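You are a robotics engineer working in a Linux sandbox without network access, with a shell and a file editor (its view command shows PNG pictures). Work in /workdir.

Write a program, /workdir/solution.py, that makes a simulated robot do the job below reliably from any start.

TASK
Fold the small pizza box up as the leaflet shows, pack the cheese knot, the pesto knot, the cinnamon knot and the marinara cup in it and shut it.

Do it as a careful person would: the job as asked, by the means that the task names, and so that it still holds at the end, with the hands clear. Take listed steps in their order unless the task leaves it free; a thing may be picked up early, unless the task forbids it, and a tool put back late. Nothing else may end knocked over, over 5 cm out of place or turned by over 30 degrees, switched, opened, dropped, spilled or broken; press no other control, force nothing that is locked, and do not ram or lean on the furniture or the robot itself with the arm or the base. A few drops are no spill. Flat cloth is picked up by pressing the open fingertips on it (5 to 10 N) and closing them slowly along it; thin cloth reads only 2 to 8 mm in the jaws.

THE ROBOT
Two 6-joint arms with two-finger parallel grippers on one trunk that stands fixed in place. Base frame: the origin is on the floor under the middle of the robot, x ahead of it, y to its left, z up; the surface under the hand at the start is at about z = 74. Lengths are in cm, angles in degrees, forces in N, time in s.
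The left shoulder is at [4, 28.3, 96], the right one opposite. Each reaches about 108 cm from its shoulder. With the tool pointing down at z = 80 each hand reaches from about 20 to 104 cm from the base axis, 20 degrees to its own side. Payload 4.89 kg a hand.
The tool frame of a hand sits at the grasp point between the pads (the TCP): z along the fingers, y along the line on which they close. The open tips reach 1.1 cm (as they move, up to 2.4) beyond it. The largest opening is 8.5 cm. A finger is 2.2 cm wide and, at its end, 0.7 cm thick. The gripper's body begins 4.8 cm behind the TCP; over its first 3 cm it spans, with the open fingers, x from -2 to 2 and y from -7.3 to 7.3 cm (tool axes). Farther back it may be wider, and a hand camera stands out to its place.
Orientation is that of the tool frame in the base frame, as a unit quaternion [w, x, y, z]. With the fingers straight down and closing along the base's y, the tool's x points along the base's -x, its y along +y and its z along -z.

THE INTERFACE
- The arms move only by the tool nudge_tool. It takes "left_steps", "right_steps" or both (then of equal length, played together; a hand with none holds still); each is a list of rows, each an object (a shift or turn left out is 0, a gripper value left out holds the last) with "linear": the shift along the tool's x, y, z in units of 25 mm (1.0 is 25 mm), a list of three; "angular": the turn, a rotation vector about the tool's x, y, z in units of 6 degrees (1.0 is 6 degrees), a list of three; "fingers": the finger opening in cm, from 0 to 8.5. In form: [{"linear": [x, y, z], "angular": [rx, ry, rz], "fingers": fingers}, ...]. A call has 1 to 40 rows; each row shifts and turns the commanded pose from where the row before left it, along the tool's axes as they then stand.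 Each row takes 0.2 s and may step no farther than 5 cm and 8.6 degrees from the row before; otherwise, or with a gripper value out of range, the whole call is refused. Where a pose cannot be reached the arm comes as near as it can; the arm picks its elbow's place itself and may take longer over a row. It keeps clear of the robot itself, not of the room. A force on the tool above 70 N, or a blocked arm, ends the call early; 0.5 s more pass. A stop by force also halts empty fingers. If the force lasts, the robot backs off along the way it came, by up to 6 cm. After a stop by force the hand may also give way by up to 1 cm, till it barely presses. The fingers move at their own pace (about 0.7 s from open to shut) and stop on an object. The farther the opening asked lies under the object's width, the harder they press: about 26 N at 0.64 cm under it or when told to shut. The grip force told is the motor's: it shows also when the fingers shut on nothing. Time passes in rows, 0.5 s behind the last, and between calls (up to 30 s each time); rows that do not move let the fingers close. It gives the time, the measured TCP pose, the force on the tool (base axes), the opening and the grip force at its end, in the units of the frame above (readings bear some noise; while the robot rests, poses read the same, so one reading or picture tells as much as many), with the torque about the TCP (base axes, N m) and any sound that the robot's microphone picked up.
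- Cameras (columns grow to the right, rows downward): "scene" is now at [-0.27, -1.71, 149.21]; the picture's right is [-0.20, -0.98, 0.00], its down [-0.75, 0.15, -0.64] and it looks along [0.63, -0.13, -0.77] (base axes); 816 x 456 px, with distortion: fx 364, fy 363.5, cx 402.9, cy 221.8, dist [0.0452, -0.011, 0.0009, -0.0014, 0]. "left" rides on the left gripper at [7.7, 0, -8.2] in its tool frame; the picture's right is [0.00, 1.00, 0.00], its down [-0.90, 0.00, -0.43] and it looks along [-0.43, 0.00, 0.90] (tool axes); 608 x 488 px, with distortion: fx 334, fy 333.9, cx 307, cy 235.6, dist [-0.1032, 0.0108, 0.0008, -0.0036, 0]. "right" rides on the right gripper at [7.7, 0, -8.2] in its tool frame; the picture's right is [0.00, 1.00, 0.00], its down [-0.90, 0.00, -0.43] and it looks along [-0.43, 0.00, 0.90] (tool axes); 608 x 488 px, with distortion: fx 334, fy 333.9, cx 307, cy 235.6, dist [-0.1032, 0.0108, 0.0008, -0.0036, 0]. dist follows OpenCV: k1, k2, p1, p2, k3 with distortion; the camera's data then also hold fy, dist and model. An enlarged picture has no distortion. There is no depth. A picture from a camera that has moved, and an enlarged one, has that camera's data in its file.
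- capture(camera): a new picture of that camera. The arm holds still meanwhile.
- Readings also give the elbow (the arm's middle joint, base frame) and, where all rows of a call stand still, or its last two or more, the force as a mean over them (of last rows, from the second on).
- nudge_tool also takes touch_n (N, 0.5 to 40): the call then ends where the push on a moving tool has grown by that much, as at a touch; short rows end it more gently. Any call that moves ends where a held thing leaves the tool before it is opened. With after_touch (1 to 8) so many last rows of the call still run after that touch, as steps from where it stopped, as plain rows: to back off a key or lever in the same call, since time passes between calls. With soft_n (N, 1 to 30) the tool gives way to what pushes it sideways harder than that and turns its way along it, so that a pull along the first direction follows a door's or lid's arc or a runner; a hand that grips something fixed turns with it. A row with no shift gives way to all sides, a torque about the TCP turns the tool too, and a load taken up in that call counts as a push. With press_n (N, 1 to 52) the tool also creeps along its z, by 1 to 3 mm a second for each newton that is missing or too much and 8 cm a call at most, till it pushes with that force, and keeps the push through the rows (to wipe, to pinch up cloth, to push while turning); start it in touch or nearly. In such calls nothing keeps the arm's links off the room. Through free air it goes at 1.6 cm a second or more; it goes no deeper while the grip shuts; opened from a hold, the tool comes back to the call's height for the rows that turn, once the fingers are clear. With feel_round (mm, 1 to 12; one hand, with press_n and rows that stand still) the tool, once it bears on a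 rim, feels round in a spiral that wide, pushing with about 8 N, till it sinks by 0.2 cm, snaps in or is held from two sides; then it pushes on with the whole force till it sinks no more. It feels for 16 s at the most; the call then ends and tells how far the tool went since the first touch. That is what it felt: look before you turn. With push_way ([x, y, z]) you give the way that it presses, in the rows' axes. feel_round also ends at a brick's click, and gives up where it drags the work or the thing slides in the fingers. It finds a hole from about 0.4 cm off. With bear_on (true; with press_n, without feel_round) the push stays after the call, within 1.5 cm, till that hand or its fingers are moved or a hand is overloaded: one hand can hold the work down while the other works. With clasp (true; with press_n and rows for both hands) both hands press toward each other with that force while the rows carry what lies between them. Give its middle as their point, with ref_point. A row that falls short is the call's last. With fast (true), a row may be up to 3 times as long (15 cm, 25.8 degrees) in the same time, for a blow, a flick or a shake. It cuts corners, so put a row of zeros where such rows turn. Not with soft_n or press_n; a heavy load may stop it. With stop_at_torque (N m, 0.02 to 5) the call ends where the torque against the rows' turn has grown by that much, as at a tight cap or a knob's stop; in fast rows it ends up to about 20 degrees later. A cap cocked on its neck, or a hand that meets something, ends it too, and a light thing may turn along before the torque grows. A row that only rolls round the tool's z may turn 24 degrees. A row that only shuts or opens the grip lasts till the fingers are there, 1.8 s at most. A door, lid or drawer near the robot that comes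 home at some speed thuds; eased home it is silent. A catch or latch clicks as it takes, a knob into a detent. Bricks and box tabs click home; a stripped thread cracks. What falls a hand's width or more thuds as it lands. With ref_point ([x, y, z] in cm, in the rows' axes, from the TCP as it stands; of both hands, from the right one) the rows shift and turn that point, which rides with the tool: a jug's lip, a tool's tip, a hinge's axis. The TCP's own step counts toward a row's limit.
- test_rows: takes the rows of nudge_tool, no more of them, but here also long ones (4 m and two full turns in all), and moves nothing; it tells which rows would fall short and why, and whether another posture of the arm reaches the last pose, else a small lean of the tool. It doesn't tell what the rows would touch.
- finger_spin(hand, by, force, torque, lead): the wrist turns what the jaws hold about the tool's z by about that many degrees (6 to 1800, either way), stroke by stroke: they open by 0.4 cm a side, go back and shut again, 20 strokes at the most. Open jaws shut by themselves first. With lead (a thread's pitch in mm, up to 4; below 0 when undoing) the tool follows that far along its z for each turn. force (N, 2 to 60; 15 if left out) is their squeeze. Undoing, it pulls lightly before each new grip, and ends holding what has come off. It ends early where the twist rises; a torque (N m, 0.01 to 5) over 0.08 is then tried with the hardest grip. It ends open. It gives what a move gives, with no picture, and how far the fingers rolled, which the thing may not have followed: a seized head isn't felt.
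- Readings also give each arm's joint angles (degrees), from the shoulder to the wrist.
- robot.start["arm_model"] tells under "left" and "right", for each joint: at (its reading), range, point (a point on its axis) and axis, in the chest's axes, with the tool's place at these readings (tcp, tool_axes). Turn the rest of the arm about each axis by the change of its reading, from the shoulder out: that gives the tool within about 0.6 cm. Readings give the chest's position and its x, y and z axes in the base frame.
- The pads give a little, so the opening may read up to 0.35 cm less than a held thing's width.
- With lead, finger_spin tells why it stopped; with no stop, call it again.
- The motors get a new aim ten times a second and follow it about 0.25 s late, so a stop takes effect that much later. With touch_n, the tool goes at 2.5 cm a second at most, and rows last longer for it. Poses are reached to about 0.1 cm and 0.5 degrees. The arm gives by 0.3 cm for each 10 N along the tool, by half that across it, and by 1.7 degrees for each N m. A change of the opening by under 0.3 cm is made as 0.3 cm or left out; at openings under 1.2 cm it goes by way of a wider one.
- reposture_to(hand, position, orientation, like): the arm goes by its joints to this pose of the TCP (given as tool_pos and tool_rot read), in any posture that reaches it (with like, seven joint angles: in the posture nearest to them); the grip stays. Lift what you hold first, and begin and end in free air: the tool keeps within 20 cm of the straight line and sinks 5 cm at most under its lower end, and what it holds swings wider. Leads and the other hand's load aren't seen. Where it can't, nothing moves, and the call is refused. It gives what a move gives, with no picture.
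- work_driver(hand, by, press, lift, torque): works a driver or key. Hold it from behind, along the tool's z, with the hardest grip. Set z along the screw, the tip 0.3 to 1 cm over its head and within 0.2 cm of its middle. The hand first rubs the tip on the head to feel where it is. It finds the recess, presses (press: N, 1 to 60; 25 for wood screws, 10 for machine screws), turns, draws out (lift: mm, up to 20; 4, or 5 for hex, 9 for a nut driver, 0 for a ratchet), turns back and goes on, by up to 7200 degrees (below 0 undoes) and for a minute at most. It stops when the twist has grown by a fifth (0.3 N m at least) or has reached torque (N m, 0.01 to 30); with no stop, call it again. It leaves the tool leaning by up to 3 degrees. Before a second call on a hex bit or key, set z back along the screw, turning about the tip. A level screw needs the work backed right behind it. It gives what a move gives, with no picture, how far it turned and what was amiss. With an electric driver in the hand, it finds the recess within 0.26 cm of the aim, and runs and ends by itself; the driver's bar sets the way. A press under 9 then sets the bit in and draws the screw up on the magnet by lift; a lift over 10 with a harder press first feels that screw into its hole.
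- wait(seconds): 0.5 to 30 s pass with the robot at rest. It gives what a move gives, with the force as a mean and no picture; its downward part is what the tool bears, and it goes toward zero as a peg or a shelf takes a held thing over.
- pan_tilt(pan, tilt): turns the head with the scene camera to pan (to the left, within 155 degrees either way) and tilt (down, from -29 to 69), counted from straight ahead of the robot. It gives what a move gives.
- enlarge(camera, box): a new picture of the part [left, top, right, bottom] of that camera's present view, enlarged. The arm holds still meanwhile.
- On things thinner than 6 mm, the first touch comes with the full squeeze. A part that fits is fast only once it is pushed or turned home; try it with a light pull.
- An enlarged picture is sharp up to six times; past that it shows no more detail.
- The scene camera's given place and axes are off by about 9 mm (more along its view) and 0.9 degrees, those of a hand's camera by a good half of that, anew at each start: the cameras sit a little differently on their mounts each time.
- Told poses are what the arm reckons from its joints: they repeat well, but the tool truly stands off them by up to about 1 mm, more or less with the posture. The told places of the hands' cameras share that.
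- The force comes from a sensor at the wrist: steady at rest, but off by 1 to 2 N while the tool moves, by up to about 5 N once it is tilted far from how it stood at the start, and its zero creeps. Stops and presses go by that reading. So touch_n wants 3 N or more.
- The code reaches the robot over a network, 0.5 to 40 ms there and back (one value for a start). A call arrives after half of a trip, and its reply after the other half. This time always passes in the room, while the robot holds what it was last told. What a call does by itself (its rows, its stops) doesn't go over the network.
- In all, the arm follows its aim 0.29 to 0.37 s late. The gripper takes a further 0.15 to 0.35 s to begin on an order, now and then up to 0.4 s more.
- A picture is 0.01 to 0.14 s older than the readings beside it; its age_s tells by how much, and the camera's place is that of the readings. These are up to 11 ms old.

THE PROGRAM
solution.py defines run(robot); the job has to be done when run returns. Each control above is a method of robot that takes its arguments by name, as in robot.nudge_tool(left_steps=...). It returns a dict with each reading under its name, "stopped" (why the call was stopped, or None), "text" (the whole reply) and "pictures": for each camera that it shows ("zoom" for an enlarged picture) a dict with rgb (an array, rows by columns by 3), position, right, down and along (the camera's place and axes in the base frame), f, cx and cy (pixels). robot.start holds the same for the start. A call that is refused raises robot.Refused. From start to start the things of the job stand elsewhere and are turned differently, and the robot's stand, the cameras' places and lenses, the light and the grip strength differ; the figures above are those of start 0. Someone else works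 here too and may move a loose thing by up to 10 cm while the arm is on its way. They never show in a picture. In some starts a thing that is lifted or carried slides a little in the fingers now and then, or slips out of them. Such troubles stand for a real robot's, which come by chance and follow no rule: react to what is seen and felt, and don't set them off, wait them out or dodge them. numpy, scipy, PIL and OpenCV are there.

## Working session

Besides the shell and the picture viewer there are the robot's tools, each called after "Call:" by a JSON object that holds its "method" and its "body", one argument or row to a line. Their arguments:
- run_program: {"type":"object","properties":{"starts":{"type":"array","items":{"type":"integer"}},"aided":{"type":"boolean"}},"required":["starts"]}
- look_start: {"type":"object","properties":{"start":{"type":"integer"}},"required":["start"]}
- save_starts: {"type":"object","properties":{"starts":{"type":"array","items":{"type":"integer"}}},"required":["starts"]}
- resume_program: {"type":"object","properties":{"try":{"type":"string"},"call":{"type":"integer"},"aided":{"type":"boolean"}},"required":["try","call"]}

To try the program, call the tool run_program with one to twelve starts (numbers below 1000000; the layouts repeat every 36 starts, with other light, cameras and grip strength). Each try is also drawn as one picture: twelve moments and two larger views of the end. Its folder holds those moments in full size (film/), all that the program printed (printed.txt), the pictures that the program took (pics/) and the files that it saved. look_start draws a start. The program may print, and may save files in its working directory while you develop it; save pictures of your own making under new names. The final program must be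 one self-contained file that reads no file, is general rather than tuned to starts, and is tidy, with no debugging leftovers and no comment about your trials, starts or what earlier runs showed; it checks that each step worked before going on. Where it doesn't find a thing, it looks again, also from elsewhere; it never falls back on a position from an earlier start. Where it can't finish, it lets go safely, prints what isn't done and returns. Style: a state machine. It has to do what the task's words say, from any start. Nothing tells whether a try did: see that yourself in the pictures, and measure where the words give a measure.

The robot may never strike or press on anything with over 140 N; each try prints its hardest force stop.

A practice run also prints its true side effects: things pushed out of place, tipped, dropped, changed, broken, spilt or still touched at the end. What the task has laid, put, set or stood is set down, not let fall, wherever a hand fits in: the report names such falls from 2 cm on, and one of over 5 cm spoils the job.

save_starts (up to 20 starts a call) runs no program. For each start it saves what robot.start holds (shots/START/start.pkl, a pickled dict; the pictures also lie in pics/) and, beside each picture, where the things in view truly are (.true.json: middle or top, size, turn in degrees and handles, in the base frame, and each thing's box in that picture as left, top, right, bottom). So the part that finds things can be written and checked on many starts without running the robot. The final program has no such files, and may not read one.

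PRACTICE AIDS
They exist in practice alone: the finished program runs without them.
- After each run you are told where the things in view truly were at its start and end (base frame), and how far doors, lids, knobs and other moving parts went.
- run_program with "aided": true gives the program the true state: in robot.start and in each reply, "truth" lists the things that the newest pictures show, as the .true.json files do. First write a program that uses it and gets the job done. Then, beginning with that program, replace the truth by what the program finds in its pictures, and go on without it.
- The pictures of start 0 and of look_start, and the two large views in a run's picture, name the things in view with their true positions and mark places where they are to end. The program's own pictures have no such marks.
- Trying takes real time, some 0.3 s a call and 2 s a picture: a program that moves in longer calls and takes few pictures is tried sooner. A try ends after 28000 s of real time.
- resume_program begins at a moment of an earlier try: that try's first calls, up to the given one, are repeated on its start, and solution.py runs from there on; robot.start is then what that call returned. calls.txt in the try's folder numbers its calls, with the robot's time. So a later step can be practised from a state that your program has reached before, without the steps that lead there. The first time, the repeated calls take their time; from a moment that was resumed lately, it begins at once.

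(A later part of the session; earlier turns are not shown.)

```bash
cd /workdir && cat src/e_plan.py
```

```text
# ---------------------------------------------------------------------------------- planning

SIDES = ('right side', 'left side')
EARS = ('right front ear', 'left front ear', 'right back ear', 'left back ear')
FRONT = ('front wall', 'wall top', 'inner wall')
WINGS = ('right wing', 'left wing')
WALLED = dict.fromkeys(SIDES + EARS + FRONT, 90)
FOLDED = {**WALLED, **dict.fromkeys(WINGS, 92), 'flap': 68}
OVERFOLD = {**dict.fromkeys(SIDES + EARS, 166), **dict.fromkeys(WINGS, 161), 'flap': 124}
BULKY = [6, 7, 9, 10, 12, 16, 19, 21, 24]
HOVER = 12.0
SLOTS = A([(3.4, 3.6), (-3.4, 3.6), (3.4, -3.2), (-3.4, -3.2)])

Stance = namedtuple('Stance', 'margin worker work hold')


def hovering(tip):
    return A([tip[0], tip[1], max(HOVER, tip[2] + 5)])


def width(name):
    """How far a panel reaches out from its crease."""
    panel = BLANK[name]
    return ((panel.outline - panel.hinge) @ heading(panel.out)).max()


def rate_poses(room, hand, p, R, opening=0):
    """The margin that each row of tool poses leaves an arm, and the arm's shape at each pose."""
    q, slack = ARMS[hand].solve(p, R)
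    margin = np.where(abs(np.diff(q[..., 5])).max(-1, initial=0) > 180, -9, slack.min(-1))
    balls = np.zeros(p.shape[:-1] + (len(RADII), 3))
    reached = margin > 0
    if reached.any():
        balls[reached] = ARMS[hand].balls(q[reached], opening)
        margin[reached] = np.minimum(margin[reached], room.clearance(balls[reached]).min(-1))
    return margin, balls


class Ways:
    """Several ways for one hand to do its part, each a row of (fingertip, orientation)."""

    def __init__(self, ways, costs=None, opening=0):
        self.ways, self.opening = ways, opening
        self.costs = np.zeros(len(ways)) if costs is None else A(costs)
        self.R = A([[R for _, R in way] for way in ways])
        self.p = A([[tip for tip, _ in way] for way in ways], float) - self.R[..., 2] * TIP

    def rate(self, room, hand, box):
        return rate_poses(room, hand, box.world(self.p), box.axes @ self.R, self.opening)


def holds(points, states, leans=(20, 30, 42)):
    """Ways to press a closed, leaning hand on one of the points, clear of the box in all states."""
    ways, costs = [], []
    for point in points:
        for lean in leans:
            for toward in range(0, 360, 30):
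                for spin in (180, 0):
                    R = down(toward + spin, lean, toward)
                    tip = A(point, float) + UP * 1.1 * sin(lean)
                    ways.append([(tip, R), (hovering(tip), R)])
                    costs.append(0.03 * lean + 0.1 * norm(A(point) - points[0]))
    found = Ways(ways)
    balls = hand_balls(found.p[:, 0], found.R[:, 0])[:, 2:] + UP * TABLE
    gap = np.min([Box(folds=state).distance(balls) for state in states] + [balls[..., 2] - TABLE], 0)
    gap = (gap - HAND_BALLS[2:, 3]).min(1)
    keep = np.flatnonzero(gap > 0.6)
    return Ways([ways[k] for k in keep], [costs[k] + max(0, 1.5 - gap[k]) for k in keep])


class Task:
    """A step for two hands: one works while the other holds the box down.

    `support` lists (x, y, depth): points that have to lie so far inside the table's edge.
    The last `alone` poses of the working hand come after the holding hand has left.
    """

    def __init__(self, name, state, work, hold, support, alone=0):
        self.name, self.state, self.work, self.hold = name, state, work, hold
        self.support, self.together = A(support, float), work.p.shape[1] - alone
        self.outline = Box(folds=state).outline()

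    def margin(self, room, box):
        return self.stance(room, box).margin

    def stance(self, room, box):
        """The best choice of hands and ways with the box where it is."""
        best = Stance(-9, None, None, None)
        room_left = (room.lookup(box.world(self.support * (1, 1, 0)))[0] - self.support[:, 2]).min()
        room_left = min(room_left, room.lookup(box.world(self.outline))[1:].min() + 0.5, 3)
        top = -np.inf
        for hand in HANDS if room_left > 0 else ():
            work, working = self.work.rate(room, hand, box)
            if work.max() <= 0:
                continue
            hold, holding = self.hold.rate(room, OTHER[hand], box)
            ways, usable = np.flatnonzero(work > 0), np.flatnonzero(hold > 0)
            if not len(usable):
                continue
            margins = np.minimum(np.minimum(work[ways, None], hold[usable]), room_left)
            costs = self.work.costs[ways, None] + self.hold.costs[usable]
            rough = ball_gap(working[ways, None, self.together - 1], holding[usable, 0], BULKY)
            margins = np.minimum(margins, rough - 1)
            for k in np.argsort(-worth(margins, costs), axis=None)[:16]:
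                i, j = np.unravel_index(k, margins.shape)
                if worth(margins[i, j], costs[i, j]) <= top:
                    break
                poses, holder = working[ways[i], :self.together], holding[usable[j]]
                margin = min(margins[i, j], ball_gap(poses, holder[0]).min() - 1, ball_gap(poses[0], holder[1]) - 1)
                if worth(margin, costs[i, j]) > top:
                    top = worth(margin, costs[i, j])
                    best = Stance(margin, hand, self.work.ways[ways[i]], self.hold.ways[usable[j]][0])
        return best


def worth(margin, cost):
    return margin + 2 * np.minimum(margin, 1.5) - 0.5 * cost


def over_path(name, top, shift):
    """A fingertip's way from a panel's free edge up and over its crease, drifting along the crease."""
    panel, reach, path = BLANK[name], width(name), []
    for fold in np.linspace(10, top, 26):
        if fold < 90:
            early = max(0, 1 - fold / 57)
            out, up = reach * cos(fold) - 0.8 * early, max(0.1, reach * sin(fold) - 1.2 + 0.6 * early)
        else:
            out, up = (reach - 1.2) * cos(fold), (reach - 1.2) * sin(fold) + CARD / 2 * (1 - cos(fold))
        path.append(panel.hinge * (1, 1, 0) + heading(panel.out) * (out + CARD / 2 * sin(fold) + 1.1)
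                    + heading(panel.out + 90) * shift + UP * up)
    return path


def flap_task(name, state, done, points, shifts):
    """Folding up a panel that lies flat on the table."""
    panel, top = BLANK[name], OVERFOLD[name]
    start, ways = panel.hinge * (1, 1, 0) + heading(panel.out) * (width(name) + 2), []
    for shift in shifts:
        over = over_path(name, top, shift)
        ways += [[(tip, down(panel.out + spin)) for tip in (hovering(start), start, over[12], over[-1])]
                 for spin in (0, 180)]
    work = Ways(ways, np.repeat(np.abs(shifts), 2) * 0.1)
    hold = holds([(*point, CARD) for point in points], [done, {**done, name: top}])
    return Task(name, state, work, hold, [(*start[:2], 2), (*points[0], 4), (0, 3, 6)])


def ear_path(name, R, top):
    """A fingertip's sweep round an ear's upright crease."""
    sx, sy = np.sign(BLANK[name].hinge[:2])
    path = []
    for fold in np.r_[-50, np.linspace(-30, top, 19)]:
        along, behind = A([-sx * sin(fold), sy * cos(fold), 0]), A([sx * cos(fold), sy * sin(fold), 0])
        finger = CARD / 2 + 1.1 * abs(R[:, 0] @ behind) + 0.7 * abs(R[:, 1] @ behind)
        path.append(A([sx * 9.15, sy * 9.35, 2.2]) + 3.8 * along + behind * (finger + max(0, -fold) / 23))
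    return path


def ear_task(name):
    ways = []
    for yaw in (0, 90, 180, 270):
        path = ear_path(name, down(yaw), OVERFOLD[name])
        ways.append([(tip, down(yaw)) for tip in [hovering(path[0])] + path[::6] + [hovering(path[8])]])
    state, (sx, sy) = dict.fromkeys(SIDES, 90), np.sign(BLANK[name].hinge[:2])
    hold = holds([(-x * sx, -y * sy, CARD) for x, y in ((0, 1), (3, 4))],
                 [{**state, **dict.fromkeys(EARS, fold)} for fold in (0, 95)])
    return Task(name, state, Ways(ways), hold, [(0, 0, 7), (0, 6, 4), (0, -5, 4)])


def front_task():
    ways = []
    for yaw in (90, 270):
        for spin in (90, -90):
            first, then = down(yaw), down(yaw + spin)
            ways.append([((0, -22, HOVER), first), ((0, -22, 0), first), ((0, -10.5, 9), first),
                         ((0, -5.6, 5.7), first), ((0, -5.6, 5.7), then), ((0, -8.5, 2.6), then),
                         ((0, -9.5, 2), rot(X, -30) @ then), ((0, -9.2, HOVER), then)])
    state = dict.fromkeys(SIDES + EARS, 93)
    hold = holds([(0, 6, CARD), (0, 4, CARD), (0, 8, CARD)], [state])
    return Task('front', state, Ways(ways, opening=3), hold, [(0, -22, 2), (0, 6, 4), (0, -5, 6)], alone=2)


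def lid_point(wall, lid, along=18.35):
    """A point on the lid's middle line, for folds of the back wall and of the lid."""
    return A([0, 9.65 + 5.1 * cos(wall) + along * cos(wall + lid),
              CARD / 2 + 5.1 * sin(wall) + along * sin(wall + lid)])


def lid_arc(swing):
    """Where an upright fingertip stands behind the lid's edge to swing it up so far."""
    edge = lid_point(swing, 0)
    return edge + 1.25 * Y - UP * min(edge[2] - 0.5, np.interp(swing, [10, 45, 90], [3.5, 2.8, 3.8]))


def lid_push(swing):
    """Where the fingertip bears on the lid once the back wall stands and the lid swings on."""
    lean = np.interp(swing, [90, 130], [0, 20])
    R = down(90, lean, 90)
    touch = lid_point(90, swing - 90, np.interp(swing, [100, 150], [15.5, 9.5]))
    roll = np.clip((180 - lean - swing) / 4, -1, 1)
    return touch + CARD / 2 * A([0, sin(swing), -cos(swing)]) + 1.1 * R[:, 0] * roll, R


def flap_grip(swing, yaw):
    """Where the fingers hold the lid's flap while they lift the lid so far."""
    tilt = rot(X, 0.62 * swing)
    return lid_point(0.62 * swing, 0.38 * swing) + 1.8 * tilt[:, 2], tilt @ down(yaw)


BEHIND_LID = A([0, 36.2, 0.6])
BACK_PUSH = down(90, 35, 90)
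TUCK = down(-90, 25, -90)
ON_TABLE = [(x, y, 0) for x in (-9, 9) for y in (-9.5, 9.5)]


def lift_task():
    ways = [[(hovering(tip), R), (tip, R), flap_grip(30, yaw), flap_grip(60, yaw)]
            for yaw in (0, 180) for tip, R in [flap_grip(0, yaw)]]
    hold = holds([(0, -1, CARD), (0, 2, CARD)], [FOLDED, {**FOLDED, 'back wall': 40, 'lid': 25}])
    return Task('lift', FOLDED, Ways(ways, opening=4), hold, [(0, 0, 7), (0, 14, 2)])


def raise_task():
    way = [(tip, down(90)) for tip in (BEHIND_LID + 18 * UP, BEHIND_LID, lid_arc(45), lid_arc(90))]
    way += [(tip, BACK_PUSH) for tip in ((0, 13.9, 18), (0, 10.6, 4.5), (0, 24, 12), (0, 26, 22))]
    hold = holds([(0, -1, CARD), (0, -3, CARD)], [FOLDED, {**FOLDED, 'back wall': 60, 'lid': 40},
                                                 {**FOLDED, 'back wall': 90, 'lid': 10}])
    return Task('raise', FOLDED, Ways([way]), hold, [(0, 0, 7), (0, 9, 2)])


def shut_task():
    way = [(tip, down(90)) for tip in (BEHIND_LID + 22 * UP, BEHIND_LID, lid_arc(45), lid_arc(90))]
    way += [lid_push(swing) for swing in (128, 150, 180)]
    hold = Ways([[(A([0, -9.3, 6.0]), TUCK), (A([0, -16, 14.0]), TUCK)]])
    return Task('shut', {**FOLDED, 'back wall': 25, 'lid': 5}, Ways([way]), hold, ON_TABLE)


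def make_tasks():
    """All steps of the folding in their order, as groups whose members may come in any order."""
    sides = [flap_task(name, {}, dict.fromkeys(SIDES, 90), [(-2.5 * sx, y) for y in (0, -3, 3)], (0, -5, 5))
             for name, sx in zip(SIDES, (1, -1))]
    wings = [flap_task(name, WALLED, FOLDED, [(-3 * sx, y) for y in (25.5, 22, 29)], (0, -3.5, 3.5))
             for name, sx in zip(WINGS, (1, -1))]
    flap = flap_task('flap', {**FOLDED, 'flap': 0}, FOLDED, [(0, 22), (0, 19)], (0, -4, 4))
    return [sides, [ear_task(name) for name in EARS], [front_task()], wings + [flap],
            [lift_task()], [raise_task()], [shut_task()]]


def carry_path(box, source, target):
    """Where a carried thing's underside goes: low over the table and just over the box's wall."""
    line = np.linspace(source, target, 2 + int(norm(target - source) / 2))
    heights = np.arange(4.0, 26, 0.5)
    rim = A([(2.6 * cos(a), 2.6 * sin(a), z) for a in range(0, 360, 45) for z in (0, 1.5, 3)])
    points = np.dstack(np.broadcast_arrays(line[:, :1], line[:, 1:], TABLE + heights))
    clear = box.distance(points[:, :, None] + rim).min(2) > 1.0
    clear &= box.distance(points + 10 * UP) > 6.5
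    lowest = heights[np.where(clear.all(1), 0, np.minimum(len(heights) - clear[:, ::-1].argmin(1), len(heights) - 1))]
    return np.c_[line, TABLE + ndimage.maximum_filter1d(lowest, 3)]


def plan_packing(room, box, place, slot, yaws):
    """Margin, hand and the two turns of the hand to take a thing at `place` and set it at `slot`."""
    target = box.world([*slot, 0])[:2]
    pairs = A([(yaw, yaw + wrap(box.pose[2] + 45 + 90 * k - yaw)) for yaw in yaws for k in range(4)])
    pairs = pairs[abs(pairs[:, 1] - pairs[:, 0]) <= 90]
    p = A([[*place, TABLE + 13], [*place, TABLE + 9], [*(place + target) / 2, TABLE + 9],
           [*target, TABLE + 12], [*target, TABLE + 3]])
    R = A([[down(yaw) for yaw in (first, first, (first + then) / 2, then, then)] for first, then in pairs])
    best = (-9, None, None, None)
    for hand in HANDS:
        margin, balls = rate_poses(room, hand, np.broadcast_to(p, R.shape[:-1]), R, 6)
        if margin.max() > 0:
            margin = np.minimum(margin, (box.distance(balls[:, :4]) - RADII)[..., 4:].min((1, 2)))
            pick = (np.minimum(margin, 3) - abs(pairs[:, 1] - pairs[:, 0]) / 200).argmax()
            best = max(best, (min(margin[pick], 3), hand, *pairs[pick]), key=lambda each: each[0])
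    return best


def packing_margin(things, yaws, room, box):
    """The margin that packing all the things leaves with the box where it is."""
    box = box.folded({**FOLDED, 'back wall': 30, 'lid': 12})
    margin = min(3, room.lookup(box.world(ON_TABLE))[0].min())
    for place, slot in things:
        if margin > 0:
            margin = min(margin, plan_packing(room, box, place, slot, yaws)[0])
        line = np.linspace([*place, TABLE + 10], box.world([*slot, 10]), 20)
        margin = min(margin, box.distance(line).min() - 2, box.distance(line + 6 * UP).min() - 7)
    return margin


class Moves:
    """The poses to which the box can be slid, with the cheapest way to each."""

    def __init__(self, room, box, turning):
        steps = [np.arange(-24, 25) * 3.0, np.arange(-33, 34) * 3.0, np.arange(36 if turning else 1) * 10.0]
        poses = box.pose + np.stack(np.meshgrid(*steps, indexing='ij'), -1)
        here = np.ravel_multi_index((24, 33, 0), poses.shape[:3])
        self.poses = poses.reshape(-1, 3)
        outline = box.outline()
        hull = outline[cv2.convexHull(outline[:, :2].astype(np.float32), returnPoints=False)[:, 0]]
        outline = np.concatenate([hull + (np.roll(hull, 1, 0) - hull) * k / 3 for k in range(3)])
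        free = np.full(len(self.poses), -9.0)
        near = room.lookup(self.poses)[0] > 4
        near &= np.min([norm(self.poses[:, :2] - arm.base[:2]) for arm in ARMS.values()], 0) < 92
        near[here] = True
        for yaw in np.unique(self.poses[:, 2]):
            pick = np.flatnonzero(near & (self.poses[:, 2] == yaw))
            points = self.poses[pick, None] * (1, 1, 0) + np.r_[[(0, 5, 0)], outline] @ rot(UP, yaw).T
            inside, tall, low = room.lookup(points)
            free[pick] = np.min([inside[:, 0] - 5, tall.min(1), low.min(1), points[..., 0].min(1) - 16], 0)
        usable = (free >= min(1.5, free[here] - 0.1)).reshape(poses.shape[:3])
        index = np.arange(usable.size).reshape(usable.shape)
        links = []
        for step in A(list(np.ndindex(3, 3, 3 if turning else 1))) - (1, 1, turning):
            both = usable & np.roll(usable, step, (0, 1, 2))
            ends = index[both], np.roll(index, step, (0, 1, 2))[both]
            links.append((*ends, norm(step * (3, 3, 2.5)) * (1 + np.maximum(0, 3 - free[ends[1]])) + 1e-3))
        starts, ends, costs = (np.concatenate(each) for each in zip(*links))
        self.costs, self.before = dijkstra(sparse.csr_matrix((costs, (starts, ends)), (usable.size,) * 2),
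                                           indices=here, return_predecessors=True)
        self.coarse = (np.indices(usable.shape).sum(0) % 2 == 0) & (index % usable.shape[2] % 2 == 0)
        self.coarse = (self.coarse & (np.indices(usable.shape)[0] % 2 == 0)).ravel()

    def best(self, box, demands):
        """The way to the nearest pose that suits the first demand and as many next ones as may be."""
        reachable = np.flatnonzero(np.isfinite(self.costs))
        reachable = reachable[np.argsort(self.costs[reachable])]
        for nodes in (reachable[self.coarse[reachable]], reachable[~self.coarse[reachable]]):
            margins = A([demands[0](box.at(self.poses[node])) for node in nodes])
            if (margins > 1.5).any():
                break
        if not (margins > 0.7).any():
            return None
        keep = margins >= min(1.5, margins.max())
        nodes, margins = nodes[keep][:150], margins[keep][:150]
        for demand in demands[1:]:
            more = np.minimum(margins, [demand(box.at(self.poses[node])) for node in nodes])
            if not (more > 1.2).any():
                break
            nodes, margins = nodes[more > 1.2], more[more > 1.2]
        path = [nodes[(self.costs[nodes] - 12 * margins).argmin()]]
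        while self.before[path[-1]] >= 0:
            path.append(self.before[path[-1]])
        path = self.poses[path[::-1]]
        path[:, 2] = np.unwrap(path[:, 2], period=360)
        return path
```

```bash
cd /workdir && cat dev/lib.py
```

```text
import numpy as np, time
from scipy.spatial.transform import Rotation as Rot, Slerp
np.set_printoptions(precision=2,suppress=True,linewidth=200)
A=np.array
def unit(v):
    v=A(v,float); return v/np.linalg.norm(v)
def rot(axis,deg): return Rot.from_rotvec(unit(axis)*np.radians(deg)).as_matrix()
def q2R(q): return Rot.from_quat([q[1],q[2],q[3],q[0]]).as_matrix()
def R2q(R):
    q=Rot.from_matrix(R).as_quat(); return [q[3],q[0],q[1],q[2]]
def frame(z,y):
    z=unit(z); y=A(y,float); y=unit(y-z*(y@z)); return np.stack([np.cross(y,z),y,z],1)
_log=open('log.txt','w')
def print(*a):
    _log.write(' '.join(str(x) for x in a)+'\n'); _log.flush()
TIP=2.37
class Bot:
    def __init__(s,robot):
        s.r=robot; s.last=robot.start; s.T={}; s.n=0
        s.cmd={h:s.meas(h) for h in('left','right')}
        s.take(robot.start)
    def meas(s,h): return A(s.last[h+'_tool_pos'],float),q2R(s.last[h+'_tool_rot'])
    def force(s,h): return A(s.last[h+'_force'],float)
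    def take(s,r):
        if 'left_tool_pos' in r: s.last=r
        for t in r.get('truth') or []: s.T[t['name'].replace('small pizza box ','')]=t
        s.seen=[t['name'].replace('small pizza box ','') for t in r.get('truth') or []]
        return r
    def call(s,name,**k):
        s.n+=1
        return s.take(getattr(s.r,name)(**k))
    def box(s):
        b=s.T['small pizza box']; 
        return A([b['centre'][0],b['centre'][1],74.0]),rot([0,0,1],b['yaw'])
    def angles(s):
        b=s.T['small pizza box']
        return f"box {b['centre']} {b['yaw']} tilt {b.get('tilt')} | "+', '.join(f"{''.join(w[0] for w in n.split()).upper()}={s.T[n]['now']:.0f}" for n in sorted(s.seen) if 'now' in s.T[n])
    def rows(s,h,way,step=3.0,turn=6.0):
        p,R=s.cmd[h]; out=[]
        for w in way:
            p1,R1=A(w[0],float),w[1]; f=w[2] if len(w)>2 else None
            rv=Rot.from_matrix(R.T@R1).as_rotvec()
            n=max(1,int(np.ceil(max(np.linalg.norm(p1-p)/step,np.degrees(np.linalg.norm(rv))/turn)-1e-6)))
            d=(p1-p)/n
            for i in range(n):
                row={'linear':[float(x) for x in R.T@d/2.5],'angular':[float(x) for x in np.degrees(rv)/n/6]}
                if f is not None: row['fingers']=float(f)
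                out.append(row); R=R@Rot.from_rotvec(rv/n).as_matrix()
            p,R=p1,R1
        return out,(p,R)
    def go(s,left=None,right=None,step=3.0,turn=6.0,hold=0,tag='',**k):
        plan={h:s.rows(h,w,step,turn) for h,w in(('left',left),('right',right)) if w}
        n=max(len(v[0]) for v in plan.values())+hold
        for i in range(0,n,40):
            a={h+'_steps':(v[0]+[{}]*n)[i:min(n,i+40)] for h,v in plan.items()}
            r=s.call('nudge_tool',**a,**k)
            if r['stopped']: break
        for h,v in plan.items():
            s.cmd[h]=v[1]
            p,R=s.meas(h)
            e=p-v[1][0]; ea=np.degrees(Rot.from_matrix(v[1][1].T@R).magnitude())
            print(f"[{s.n}] t={r['clock']} {tag} {h} p={p} err={e} {ea:.1f}deg F={s.force(h)} op={r[h+'_opening']} gf={r[h+'_grasp_force']} {'STOP '+r['stopped'][:70] if r['stopped'] else ''}")
            if r['stopped'] or 'press_n' in k or 'soft_n' in k or 'touch_n' in k: s.cmd[h]=(p,R)
        extra=[l for l in r['text'].split('\n') if not l.startswith(('left_','right_','chest','head pan','clock','left joints','right joints','stopped in'))]
        if extra: print('    ',extra)
        return r
```

```bash
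cd /workdir && cat dev/plan.py
```

```text
OTHER={'left':'right','right':'left'}
DOWN=A([[-1.,0,0],[0,1,0],[0,0,-1]])
def down(yaw,lean=0,toward=0):
    """tool x along yaw, body leaning by lean toward azimuth `toward`"""
    R=rot(UP,yaw+180)@DOWN
    return rot([-np.sin(np.radians(toward)),np.cos(np.radians(toward)),0],lean)@R
def low(R):
    return 1.1*abs(R[2,0])+0.7*abs(R[2,1])
class Job(Bot):
    def __init__(s,robot):
        super().__init__(robot)
        s.arm={h:Arm(h,MODEL,[0,42*(1 if h=='left' else -1),96]) for h in OTHER}
        s.leaf=None; s.holding=None; s.ceiling=9
    def locate(s): s.o,s.B=s.box()
    def W(s,p): return s.o+A(p,float)@s.B.T
    def q(s,h): return s.arm[h].ik(*s.cmd[h])[0]
    def pose(s,tip,R):
        R=s.B@R; return s.W(tip)-R[:,2]*TIP,R
    def room(s,balls):
        g=(balls[...,4:,2]-RAD[4:]-74-1).min(-1)+2
        if s.leaf is not None:
            c,Rl,half=s.leaf
            d=np.linalg.norm(np.maximum(np.abs((balls-c)@Rl)-half,0),axis=-1)-RAD
            g=np.minimum(g,d.min(-1))
        return g
    def rate(s,h,poses):
        q,m=s.arm[h].slack(A([p[0] for p in poses]),A([p[1] for p in poses]))
        b=s.arm[h].balls(q)
        return min(m.min(),s.room(b).min(),-9 if np.ptp(q[:,5])>200 else 9),b
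    def choose(s,works,holds,hands=('left','right')):
        """works: list (one per stroke) of variants [(cost,[(tip,R)..])]; holds: [(cost,tip,R)]"""
        best=None
        for h in hands:
            H=[]
            for c,tip,R in holds:
                m,b=s.rate(OTHER[h],[s.pose(tip,R),s.pose(A(tip)+[0,0,10],R)])
                if m>0: H.append((min(m,5)-c,tip,R,b[0],c))
            if not H: continue
            HB=A([x[3] for x in H]); score=A([x[0]+x[4] for x in H]); cost=A([x[4] for x in H]); pick=[]
            for variants in works:
                S=[]
                for c,path in variants:
                    m,b=s.rate(h,[s.pose(*p) for p in path[::max(1,len(path)//4)]+path[-1:]]+[s.pose(A(path[k][0])+[0,0,9],path[k][1]) for k in(0,-1)])
                    S.append(np.minimum(min(m,5),gap(b[:,None],HB).min(0)-1)-c if m>0 else np.full(len(H),m-c))
                S=A(S); pick.append(S.argmax(0)); score=np.minimum(score,S.max(0))
            i=(score-cost).argmax()
            if best is None or score[i]-cost[i]>best[0]: best=(score[i]-cost[i],h,H[i][1:3],[v[p[i]][1] for v,p in zip(works,pick)])
        print('choose',best[0],best[1],'hold',best[2][0],'z',best[2][1][:,2],'x',best[2][1][:,0],'work',[(p[0][1][:,2],p[0][1][:,0]) for p in best[3]])
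        return best[1:]
    def home(s,h):
        k=s.arm[h].side; return A([45,34*k,108.]),DOWN
    def travel(s,h,goal,fingers=None):
        s.sync(h); arm=s.arm[h]; q0=s.q(h); q1=arm.ik(*goal)[0]; other=s.arm[OTHER[h]].balls(s.q(OTHER[h]))
        (p0,R0),(p1,R1)=s.cmd[h],goal[:2]
        J=lambda p,R:arm.ik(p,R)[0]
        hm=J(*s.home(h)); routes=[[q0,q1]]
        for dz in(6,12,20):
            routes.append([q0,J(p0+UP*dz,R0),J(p1+UP*dz,R1),q1])
        for k in(.3,.6,1):
            mid=(q0+q1)/2; routes.append([q0,mid+(np.r_[hm[:5],mid[5]]-mid)*k,q1])
            routes.append([q0,q0+(np.r_[hm[:5],q0[5]]-q0)*k,q1+(np.r_[hm[:5],q1[5]]-q1)*k,q1])
        best=None
        for i,r in enumerate(routes):
            Q=np.concatenate([np.linspace(a,b,2+int(np.abs(b-a).max()/2)) for a,b in zip(r,r[1:])])
            b=arm.balls(Q); floor=(b[:,:,2]-RAD).min(-1)
            g=min(gap(b,other).min()-1,s.room(b).min(),floor.min()-min(floor[0],floor[-1],74+s.ceiling)+3.5,3)-0.02*i
            if best is None or g>best[0]: best=(g,Q,i)
        P,R,_=arm.fk(best[1]); way=[]; last=s.cmd[h]
        for k in range(1,len(P)):
            if k==len(P)-1 or np.linalg.norm(P[k+1]-last[0])>4.5 or Rot.from_matrix(last[1].T@R[k+1]).magnitude()>np.radians(8):
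                last=(P[k],R[k]); way.append(last+(fingers,))
        way[-1]=(p1,R1,fingers)
        return s.go(**{h:way},step=4.8,turn=8.4,tag=f'travel r{best[2]} g{best[0]:.1f}')
    def sync(s,h): s.cmd[h]=s.meas(h)
    def rise(s,h,z=12):
        p,R=s.cmd[h]; dz=74+z-(p+R[:,2]*TIP)[2]
        while dz>0.3 and s.arm[h].slack(p+UP*dz,R)[1]<0.3: dz-=0.5
        if dz>0.3: s.go(**{h:[(p+UP*dz,R)]},tag='rise')
    def park(s,h):
        if s.holding==h: s.release()
        s.rise(h); s.travel(h,s.home(h))
    def release(s):
        if s.holding:
            h=s.holding; s.holding=None; s.sync(h); p,R=s.cmd[h]
            s.go(**{h:[(p+UP*3,R)]},step=1,tag='release'); s.sync(h); s.rise(h)
    def hold(s,h,tip,R,force):
        s.release(); s.rise(OTHER[h]); s.rise(h)
        if gap(s.arm[h].balls(s.arm[h].ik(*s.pose(A(tip)+[0,0,5],R))[0]),s.arm[OTHER[h]].balls(s.q(OTHER[h])))<6: s.park(OTHER[h])
        tip=A(tip,float)+UP*low(R)
        s.travel(h,s.pose(tip+[0,0,11],R),0)
        s.sync(h); s.go(**{h:[s.pose(tip+[0,0,1.0],R)]})
        s.go(**{h:[s.pose(tip-[0,0,1.0],R)]},touch_n=4,step=0.3,tag='touch')
        s.go(**{h:[s.cmd[h]]},hold=6,press_n=force,bear_on=True,push_way=list(R.T@-UP),tag='press')
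        s.holding=h
    def rep(s,h,tag=''):
        p,R=s.meas(h); o,B=s.box()
        print('   ##',tag,'tip',B.T@(p+R[:,2]*TIP-o),'F',B.T@(s.force(h)-s.F0),s.angles())
MODEL={'point':[[6,0,0],[0,0,0],[0,0,0],[0,0,0],[39.2,0,0]],'range':[[-170,170],[-95,112],[0,0],[2,164],[-66,273],[-170,170],[-175,175]]}
def holds(points,z=0.3,leans=(25,40,50),azs=range(0,360,30),spin=(0,90,180,270)):
    out=[]
    for p in points:
        for lean in leans:
            for az in azs:
                for k in spin:
                    out.append((0.02*lean,(p[0],p[1],z),down(az+k,lean,az)))
    return out
def flapwork(hinge,out,w,top,yaws=(0,180)):
    """variants of a stroke on a flat panel: hinge point, outward azimuth, width, final angle"""
    e=A([np.cos(np.radians(out)),np.sin(np.radians(out)),0]); h=A([*hinge,0.]); V=[]
    for k in yaws:
        R=down(out+k)
        V.append((0,[(h+e*(w*np.cos(a)+1.1)+UP*w*np.sin(a),R) for a in np.radians([-0,60,top])]))
    return V
def foldflap(s,h,R,hinge,out,w,top,force=22,lift=36,over=True,push=1.1):
    e=A([np.cos(np.radians(out)),np.sin(np.radians(out)),0]); h0=A([*hinge,0.]); half=1.1*abs(R[:,0]@e)+0.7*abs(R[:,1]@e)
    dz=0
    at=lambda xi,z:s.pose(h0+e*(xi+half)+UP*(z+dz),R)
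    s.rise(h); s.travel(h,at(w+1,8),0)
    s.sync(h); s.go(**{h:[at(w+0.8,0.5)]},hold=2); s.F0=s.force(h); s.sync(h)
    s.go(**{h:[at(w+0.8,-0.3)]},step=0.4,hold=1); s.rep(h,'table')
    p,Rm=s.meas(h); dz=(p+Rm[:,2]*TIP)[2]-74; E=s.B@e
    for k in range(3):
        s.go(**{h:[at(w+0.4,0.0)]*(k==0)+[at(w-push,0.0)]},step=0.4,hold=2); s.rep(h,'push')
        N=(s.force(h)-s.F0)@E
        if N>force-3: break
        push+=(force-N)/22
    zs=np.cumsum(np.minimum(0.08*1.18**np.arange(40),0.45)); zs=zs[zs<w*np.sin(np.radians(lift))]
    s.go(**{h:[at(np.sqrt(w*w-z*z)-push,z) for z in zs]},step=1); s.rep(h,'lift')
    z=zs[-1]
    if not over: z=4.5; s.go(**{h:[at(7.7,z)]},step=0.3,hold=3); s.rep(h,'curl')
    s.go(**{h:[at(w+0.6,z),at(w+0.6,0.15)]},step=1.5,hold=0); s.rep(h,'off')
    if not over: return
    s.locate(); way=[at(w-0.6,0.1)]
    for a in np.radians(np.linspace(10,top,26)):
        r=w-1.2; k=max(0,1-a/1.0)
        way.append(at(w*np.cos(a)+0.15*np.sin(a)-0.8*k,max(0.1,w*np.sin(a)-1.2+0.6*k)) if a<np.pi/2 else at(r*np.cos(a)+0.15*np.sin(a),0.15+r*np.sin(a)-0.15*np.cos(a)))
    s.go(**{h:way},step=1); s.rep(h,'over'); s.call('wait',seconds=4); s.rep(h,'over')
    s.go(**{h:way[:-14:-3]+[at(w*0.6,w)]},step=1.5); s.rep(h,'back')
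    s.rise(h)
def earwork(sx,sy,top=160):
    V=[]
    for k in(0,90,180,270):
        R=down(k); path=[]
        for a in np.radians(np.r_[-50,np.linspace(-30,top,19)]):
            e=A([-sx*np.sin(a),sy*np.cos(a),0]); n=A([sx*np.cos(a),sy*np.sin(a),0])
            half=0.15+1.1*abs(R[:,0]@n)+0.7*abs(R[:,1]@n)
            c=A([sx*9.15,sy*9.35,2.2])
            path.append((c+e*3.8+n*(half+max(0,-a)*2.5),R))
        V.append((0,path))
    return V

def drag(s,h,tip,R,shift):
    s.hold(h,tip,R,8); s.holding=None; p,Rm=s.cmd[h]
    s.go(**{h:[(p+A(shift),Rm)]},step=1.5,press_n=8,push_way=list(Rm.T@-UP),tag='press'); s.F0=0; s.rep(h,'drag')
    s.holding=h; s.release(); s.locate()
def sides(s):
    for sx in(1,-1):
        s.locate()
        h,hold,(path,)=s.choose([flapwork((9.15*sx,0),90-90*sx,5.1,134)],holds([(-2*sx,y) for y in(-4,0,4)],leans=(20,30),spin=(180,)))
        s.hold(OTHER[h],*hold,45); s.locate()
        foldflap(s,h,path[0][1],(9.15*sx,0),90-90*sx,5.1,166)
def ears(s):
    for sy in(1,-1):
        s.locate()
        h,hold,paths=s.choose([earwork(sx,sy,158 if sy<0 else 150) for sx in(1,-1)],holds([(0,-y*sy) for y in(0,3,6)],leans=(20,30),spin=(180,)))
        s.hold(OTHER[h],*hold,20); s.locate()
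        for path in paths:
            s.rise(h); s.travel(h,s.pose(path[0][0]+UP*8,path[0][1]),0); s.F0=s.force(h); s.sync(h)
            s.go(**{h:[s.pose(*p) for p in path]},step=2,hold=14 if sy<0 else 4);s.rep(h,'ear')
            s.go(**{h:[s.pose(*p) for p in path[:6:-2]]},step=2)
            s.rise(h); s.rep(h,'up')

def inner(phi,r):
    a=np.radians(phi); H=A([0,-9.65+.75*np.sin(a/2),5.2+.75*np.cos(a/2)])
    return H+r*A([0,np.sin(a),np.cos(a)])+0.15*A([0,-np.cos(a),np.sin(a)])
def front1(s):
    s.locate(); Y=A([0,1.,0])
    work=[(0,[(A([0,-21.5,0]),down(k)),(A([0,-10.5,9]),down(k)),(A([0,-6.5,6]),down(k+d)),(A([0,-8.5,2]),down(k+d))]) for k in(90,270) for d in(90,-90)]
    h,hold,(path,)=s.choose([work],holds([(x,y) for x in(-2,0,2) for y in (4,6,7.5)],leans=(20,30),spin=(180,)))
    if not s.holding: s.hold(OTHER[h],*hold,35)
    s.locate(); R=path[0][1]
    foldflap(s,h,R,(0,-9.65),-90,10.5,0,force=12,lift=20,over=False,push=0.55)
    s.locate(); at=lambda p:s.pose(p,R); w=10.5
    way=[]
    for a in np.radians(np.arange(6,91,4)):
        k=max(0,1-a/1.2)
        way.append(at([0,-9.65-w*np.cos(a)-0.15*np.sin(a)-1.1+0.8*k,min(8.2,w*np.sin(a)-2.3+1.3*k)]))
    s.go(**{h:way[:10]},step=1.5); s.rep(h,'42')
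    s.go(**{h:way[10:]},step=1.5); s.rep(h,'90')
    for a,b in((10,30),(40,60),(70,90)):
        s.go(**{h:[at(inner(f,3.3)-Y*1.1*np.cos(np.radians(f))) for f in range(a,b+1,10)]},step=1); s.rep(h,'phi%d'%b)
    R=path[-1][1]
    s.go(**{h:[s.pose([0,-5.6,5.7],R)]},turn=8); s.rep(h,'spin')
    return h,R
def front2(s,h,R):
    at=lambda y,z,op:s.pose([0,y-op/2,z],R)+(op,)
    s.go(**{h:[at(-5.9,5.7,op) for op in(1.3,2.3,3.3,4.3,5.2)]},hold=3); s.rep(h,'open')
    s.go(**{h:[at(-5.9,4.3,5.2)]},step=0.5); s.rep(h,'down')
    for y,z,op in((-5.9,4.0,4.2),(-6.2,3.0,3.7),(-7.0,2.6,2.9),(-7.9,2.5,2.0)):
        s.go(**{h:[at(y,z,op)]},hold=2); s.rep(h,'shut op %.1f'%s.last[h+'_opening'])
    s.go(**{h:[at(-9.27,2.5,0)]},hold=6); s.rep(h,'squeeze op %.1f'%s.last[h+'_opening'])
def carry(s,h,o1,yaw1):
    s.locate(); p,R=s.cmd[h]; B1=rot(UP,yaw1); D=B1@s.B.T
    s.go(**{h:[(A([*o1,74.])+D@(p-s.o),D@R)]},step=1.5,turn=3,hold=1); s.rep(h,'carried')
    s.go(**{h:[s.cmd[h]+(3,)]},hold=4); s.rep(h,'let')
    s.rise(h); s.rep(h,'up'); s.locate()
def lidparts(s):
    for hinge,out,w,pts in(((8.65,25.5),0,4.3,[(-2,y) for y in(20,24,28)]),((-8.65,25.5),180,4.3,[(2,y) for y in(20,24,28)]),((0,33.1),90,4.25,[(0,20),(0,24)])):
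        s.locate()
        h,hold,(path,)=s.choose([flapwork(hinge,out,w,150)],holds(pts,leans=(20,30,40),spin=(180,)))
        s.hold(OTHER[h],*hold,45); s.locate()
        foldflap(s,h,path[0][1],hinge,out,w,124 if out==90 else 160)
def tipext(w): return float(np.interp(w,[2,3.5,5,6.5,7.5,8.5],[2.37,2.28,2.08,1.72,1.42,1.05]))
def pinch(s,R,lam,y,z,extra=0,x=0):
    l=np.radians(lam); u=A([0,np.cos(l),-np.sin(l)]); a=A([0,np.sin(l),np.cos(l)])
    P=A([x,y,z]); w=(P-A([x,-9.8,5.35]))@u
    return s.W(P-u*w/2+a*tipext(w)),s.B@rot([1,0,0],-lam)@R,max(0,w-extra)
def front3(s,h,R):
    at=lambda y,z,op:s.pose([0,y-op/2,z],R)+(op,)
    s.go(**{h:[at(-5.9,5.7,op) for op in(1.3,2.3,3.3,4.3,5.2)]},hold=3); s.rep(h,'open')
    s.go(**{h:[at(-5.9,4.3,5.2)]},step=0.5); s.rep(h,'down')
    for y,z,op in((-5.9,4.0,4.2),(-6.2,3.0,3.7),(-7.0,2.6,2.9)):
        s.go(**{h:[at(y,z,op)]},hold=2); s.rep(h,'shut op %.1f'%s.last[h+'_opening'])
    s.park(OTHER[h]); s.locate()
    for lam,y,z in((8,-7.0,2.3),(16,-6.9,1.8),(24,-6.9,1.3),(30,-7.0,1.05)):
        s.go(**{h:[pinch(s,R,lam,y,z)]},turn=3,hold=2); s.rep(h,'tilt op %.1f gf %.1f'%(s.last[h+'_opening'],s.last[h+'_grasp_force']))
    for y in(-7.7,-8.4,-9.3):
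        s.go(**{h:[pinch(s,R,30,y,1.05,0.7)]},hold=4); s.rep(h,'squeeze op %.1f gf %.1f'%(s.last[h+'_opening'],s.last[h+'_grasp_force']))
def front4(s,h,R):
    s.go(**{h:[s.cmd[h][:2]+(5,)]},hold=3); s.locate()
    s.go(**{h:[s.pose([0,-9.15,6.5],R)+(5,)]},turn=6,step=1)
    s.go(**{h:[s.cmd[h]+(0,)]},hold=3); s.rep(h,'above')
    s.go(**{h:[s.pose([0,-9.15,4.1],R)]},step=0.5,hold=2); s.rep(h,'press')
    s.go(**{h:[s.pose([0,-9.25,6.5],R)]}); s.go(**{h:[s.cmd[h]+(3,)]},hold=3); s.rep(h,'up')
    s.go(**{h:[s.pose([0,-9.25,3.0],R)]}); s.go(**{h:[s.cmd[h]+(0,)]},hold=4); s.rep(h,'pinch op %.1f'%s.last[h+'_opening'])
def corner(b,l,r=18.35):
    b,T=np.radians([b,b+l]); return A([0,9.65+5.1*np.cos(b)+r*np.cos(T),0.15+5.1*np.sin(b)+r*np.sin(T)])
def best(s,h,variants):
    sc=[s.rate(h,[s.pose(*p[:2]) for p in v])[0] for v in variants]; print('best',np.round(sc,1)); return variants[int(np.argmax(sc))]
def ears2(s):
    s.locate(); sy=1
    h,hold,paths=s.choose([earwork(sx,sy,166) for sx in(1,-1)],holds([(0,-y*sy) for y in(0,2)],leans=(20,30),spin=(180,)))
    s.hold(OTHER[h],*hold,20); s.locate()
    for path in paths:
        path=path[8:]
        s.rise(h); s.travel(h,s.pose(path[0][0]+UP*8,path[0][1]),0); s.F0=s.force(h); s.sync(h)
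        s.go(**{h:[s.pose(*p) for p in path]},step=2,hold=14);s.rep(h,'ear')
        s.go(**{h:[s.pose(*p) for p in path[::-2]]},step=2)
        s.rise(h); s.rep(h,'up')

def raise_lid(s,h):
    s.locate(); X=[1,0,0]
    s.hold(OTHER[h],(0,-1,0.3),down(90,30,-90),20); s.locate()
    V=[]
    for k in(0,180):
        V.append([(corner(.62*T,.38*T)+rot(X,min(T,.62*T))@A([0,0,1.8]),rot(X,.62*T)@down(k)) for T in np.linspace(0,65,14)])
    path=best(s,h,V); tip,R=path[0]
    s.rise(h); s.travel(h,s.pose(tip+[0,.7,9],R),4.5); s.sync(h); s.F0=s.force(h)
    s.go(**{h:[s.pose(tip+[0,.7,0],R)]}); s.go(**{h:[s.pose(tip,R)+(0,)]},hold=4); s.rep(h,'pinch %.1f'%s.last[h+'_opening'])
    s.go(**{h:[s.pose(*p) for p in path]},hold=3); s.rep(h,'lifted')
    s.go(**{h:[s.pose(*p) for p in path[:4:-1]]}); s.rep(h,'lowered')
    s.go(**{h:[s.cmd[h]+(4,)]},hold=3); s.rep(h,'let')
    p,R=s.cmd[h]; s.go(**{h:[(p-R[:,2]*5,R)]}); s.rep(h,'off')
    R=down(90); Y=A([0,1.,0])
    s.travel(h,s.pose([0,35.5,17],R),0); s.sync(h)
    s.go(**{h:[s.pose([0,35.5,3.5],R)]}); s.rep(h,'behind')
    for Ts in((17,24,32),(40,50,60),(70,80,90)):
        s.go(**{h:[s.pose(corner(.58*T,.42*T)+Y*1.25-UP*2.9,R) for T in Ts]},step=1.5); s.rep(h,'T%d'%Ts[-1])
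    R=down(90,35,90)
    s.go(**{h:[s.pose([0,y,z],R) for y,z in((13.9,18),(13.4,10),(12.6,6),(10.6,4.5))]},step=1.5,hold=5); s.rep(h,'held')
    s.go(**{h:[s.pose([0,14,5],R),s.pose([0,24,12],R),s.pose([0,26,26],R)]},step=2); s.rep(h,'out')
    s.release(); s.park(OTHER[h]); s.park(h); s.rep(h,'rest')
def shut(s,h):
    s.locate(); g=OTHER[h]; Y=A([0,1.,0])
    Rg=down(-90,25,-90); c,n=np.cos(np.radians(25)),np.sin(np.radians(25))
    tip=A([0,-9.3,5.6]); edge=lambda y,z:s.pose(A([0,y-1.1*c,z-1.1*n]),Rg)
    s.travel(g,s.pose(tip+UP*8,Rg),0); s.sync(g); s.go(**{g:[s.pose(tip+UP*.8,Rg)]})
    s.go(**{g:[s.pose(tip-UP*1,Rg)]},touch_n=4,step=0.3,tag='touch'); s.F0=0; s.rep(g,'holder'); s.locate()
    s.go(**{g:[(s.cmd[g][0]-UP*.5,s.cmd[g][1])]}); s.rep(g,'holder')
    R=down(90); s.travel(h,s.pose([0,35.5,22],R),0); s.sync(h); s.go(**{h:[s.pose([0,35.5,0.6],R)]}); s.F0=s.force(h); s.rep(h,'behind')
    def arc(T):
        c=corner(T,0); return s.pose(c+Y*1.25-UP*min(c[2]-.5,np.interp(T,[10,45,90],[3.5,2.8,3.8])),R)
    for Ts in((9,14,20,26,32),(40,50,60),(70,80,90)):
        s.go(**{h:[arc(T) for T in Ts]},step=1.5); s.rep(h,'T%d'%Ts[-1])
    def at(T,r=None):
        b=90; lean=np.interp(T,[90,130],[0,20]); t=np.radians(T)
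        r=r or np.interp(T,[100,150],[15.5,9.5]); R=down(90,lean,90)
        return s.pose(corner(b,T-b,r)+0.15*A([0,np.sin(t),-np.cos(t)])+1.1*R[:,0]*np.clip((180-lean-T)/4,-1,1),R)
    s.go(**{h:[at(T) for T in(100,110,120,128)]},step=1); s.rep(h,'T128')
    s.go(**{g:[edge(-8.6,7.5),edge(-12.3,8.0)]}); s.rep(g,'ready')
    for Ts in((135,140),(145,150),(155,160,164)):
        s.go(**{h:[at(T) for T in Ts]},step=1); s.rep(h,'T%d'%Ts[-1])
    for y in(-9.5,-8.5,-7.6):
        s.go(**{g:[edge(y,8.0)]},step=0.7); s.rep(g,'tuck')
    s.go(**{h:[at(T) for T in(166,168,170,172)],g:[edge(-7.6-.15*k,8-.38*k) for k in(1,2,3,4)]}); s.rep(h,'T172')
    s.go(**{g:[edge(-11,7),edge(-16,14)]}); s.rep(h,'alone')
    s.go(**{h:[at(180),at(185)]},step=0.4,hold=4); s.rep(h,'home')
    s.go(**{h:[at(165)]},step=0.5,hold=2); s.rep(h,'eased')
    s.rise(h,25); s.rep(h,'free'); s.park(g); s.park(h); s.call('wait',seconds=10); s.rep(h,'rest')
    s.call('enlarge',camera='scene',box=[300,150,560,290]); s.rep(h,'rest')
```

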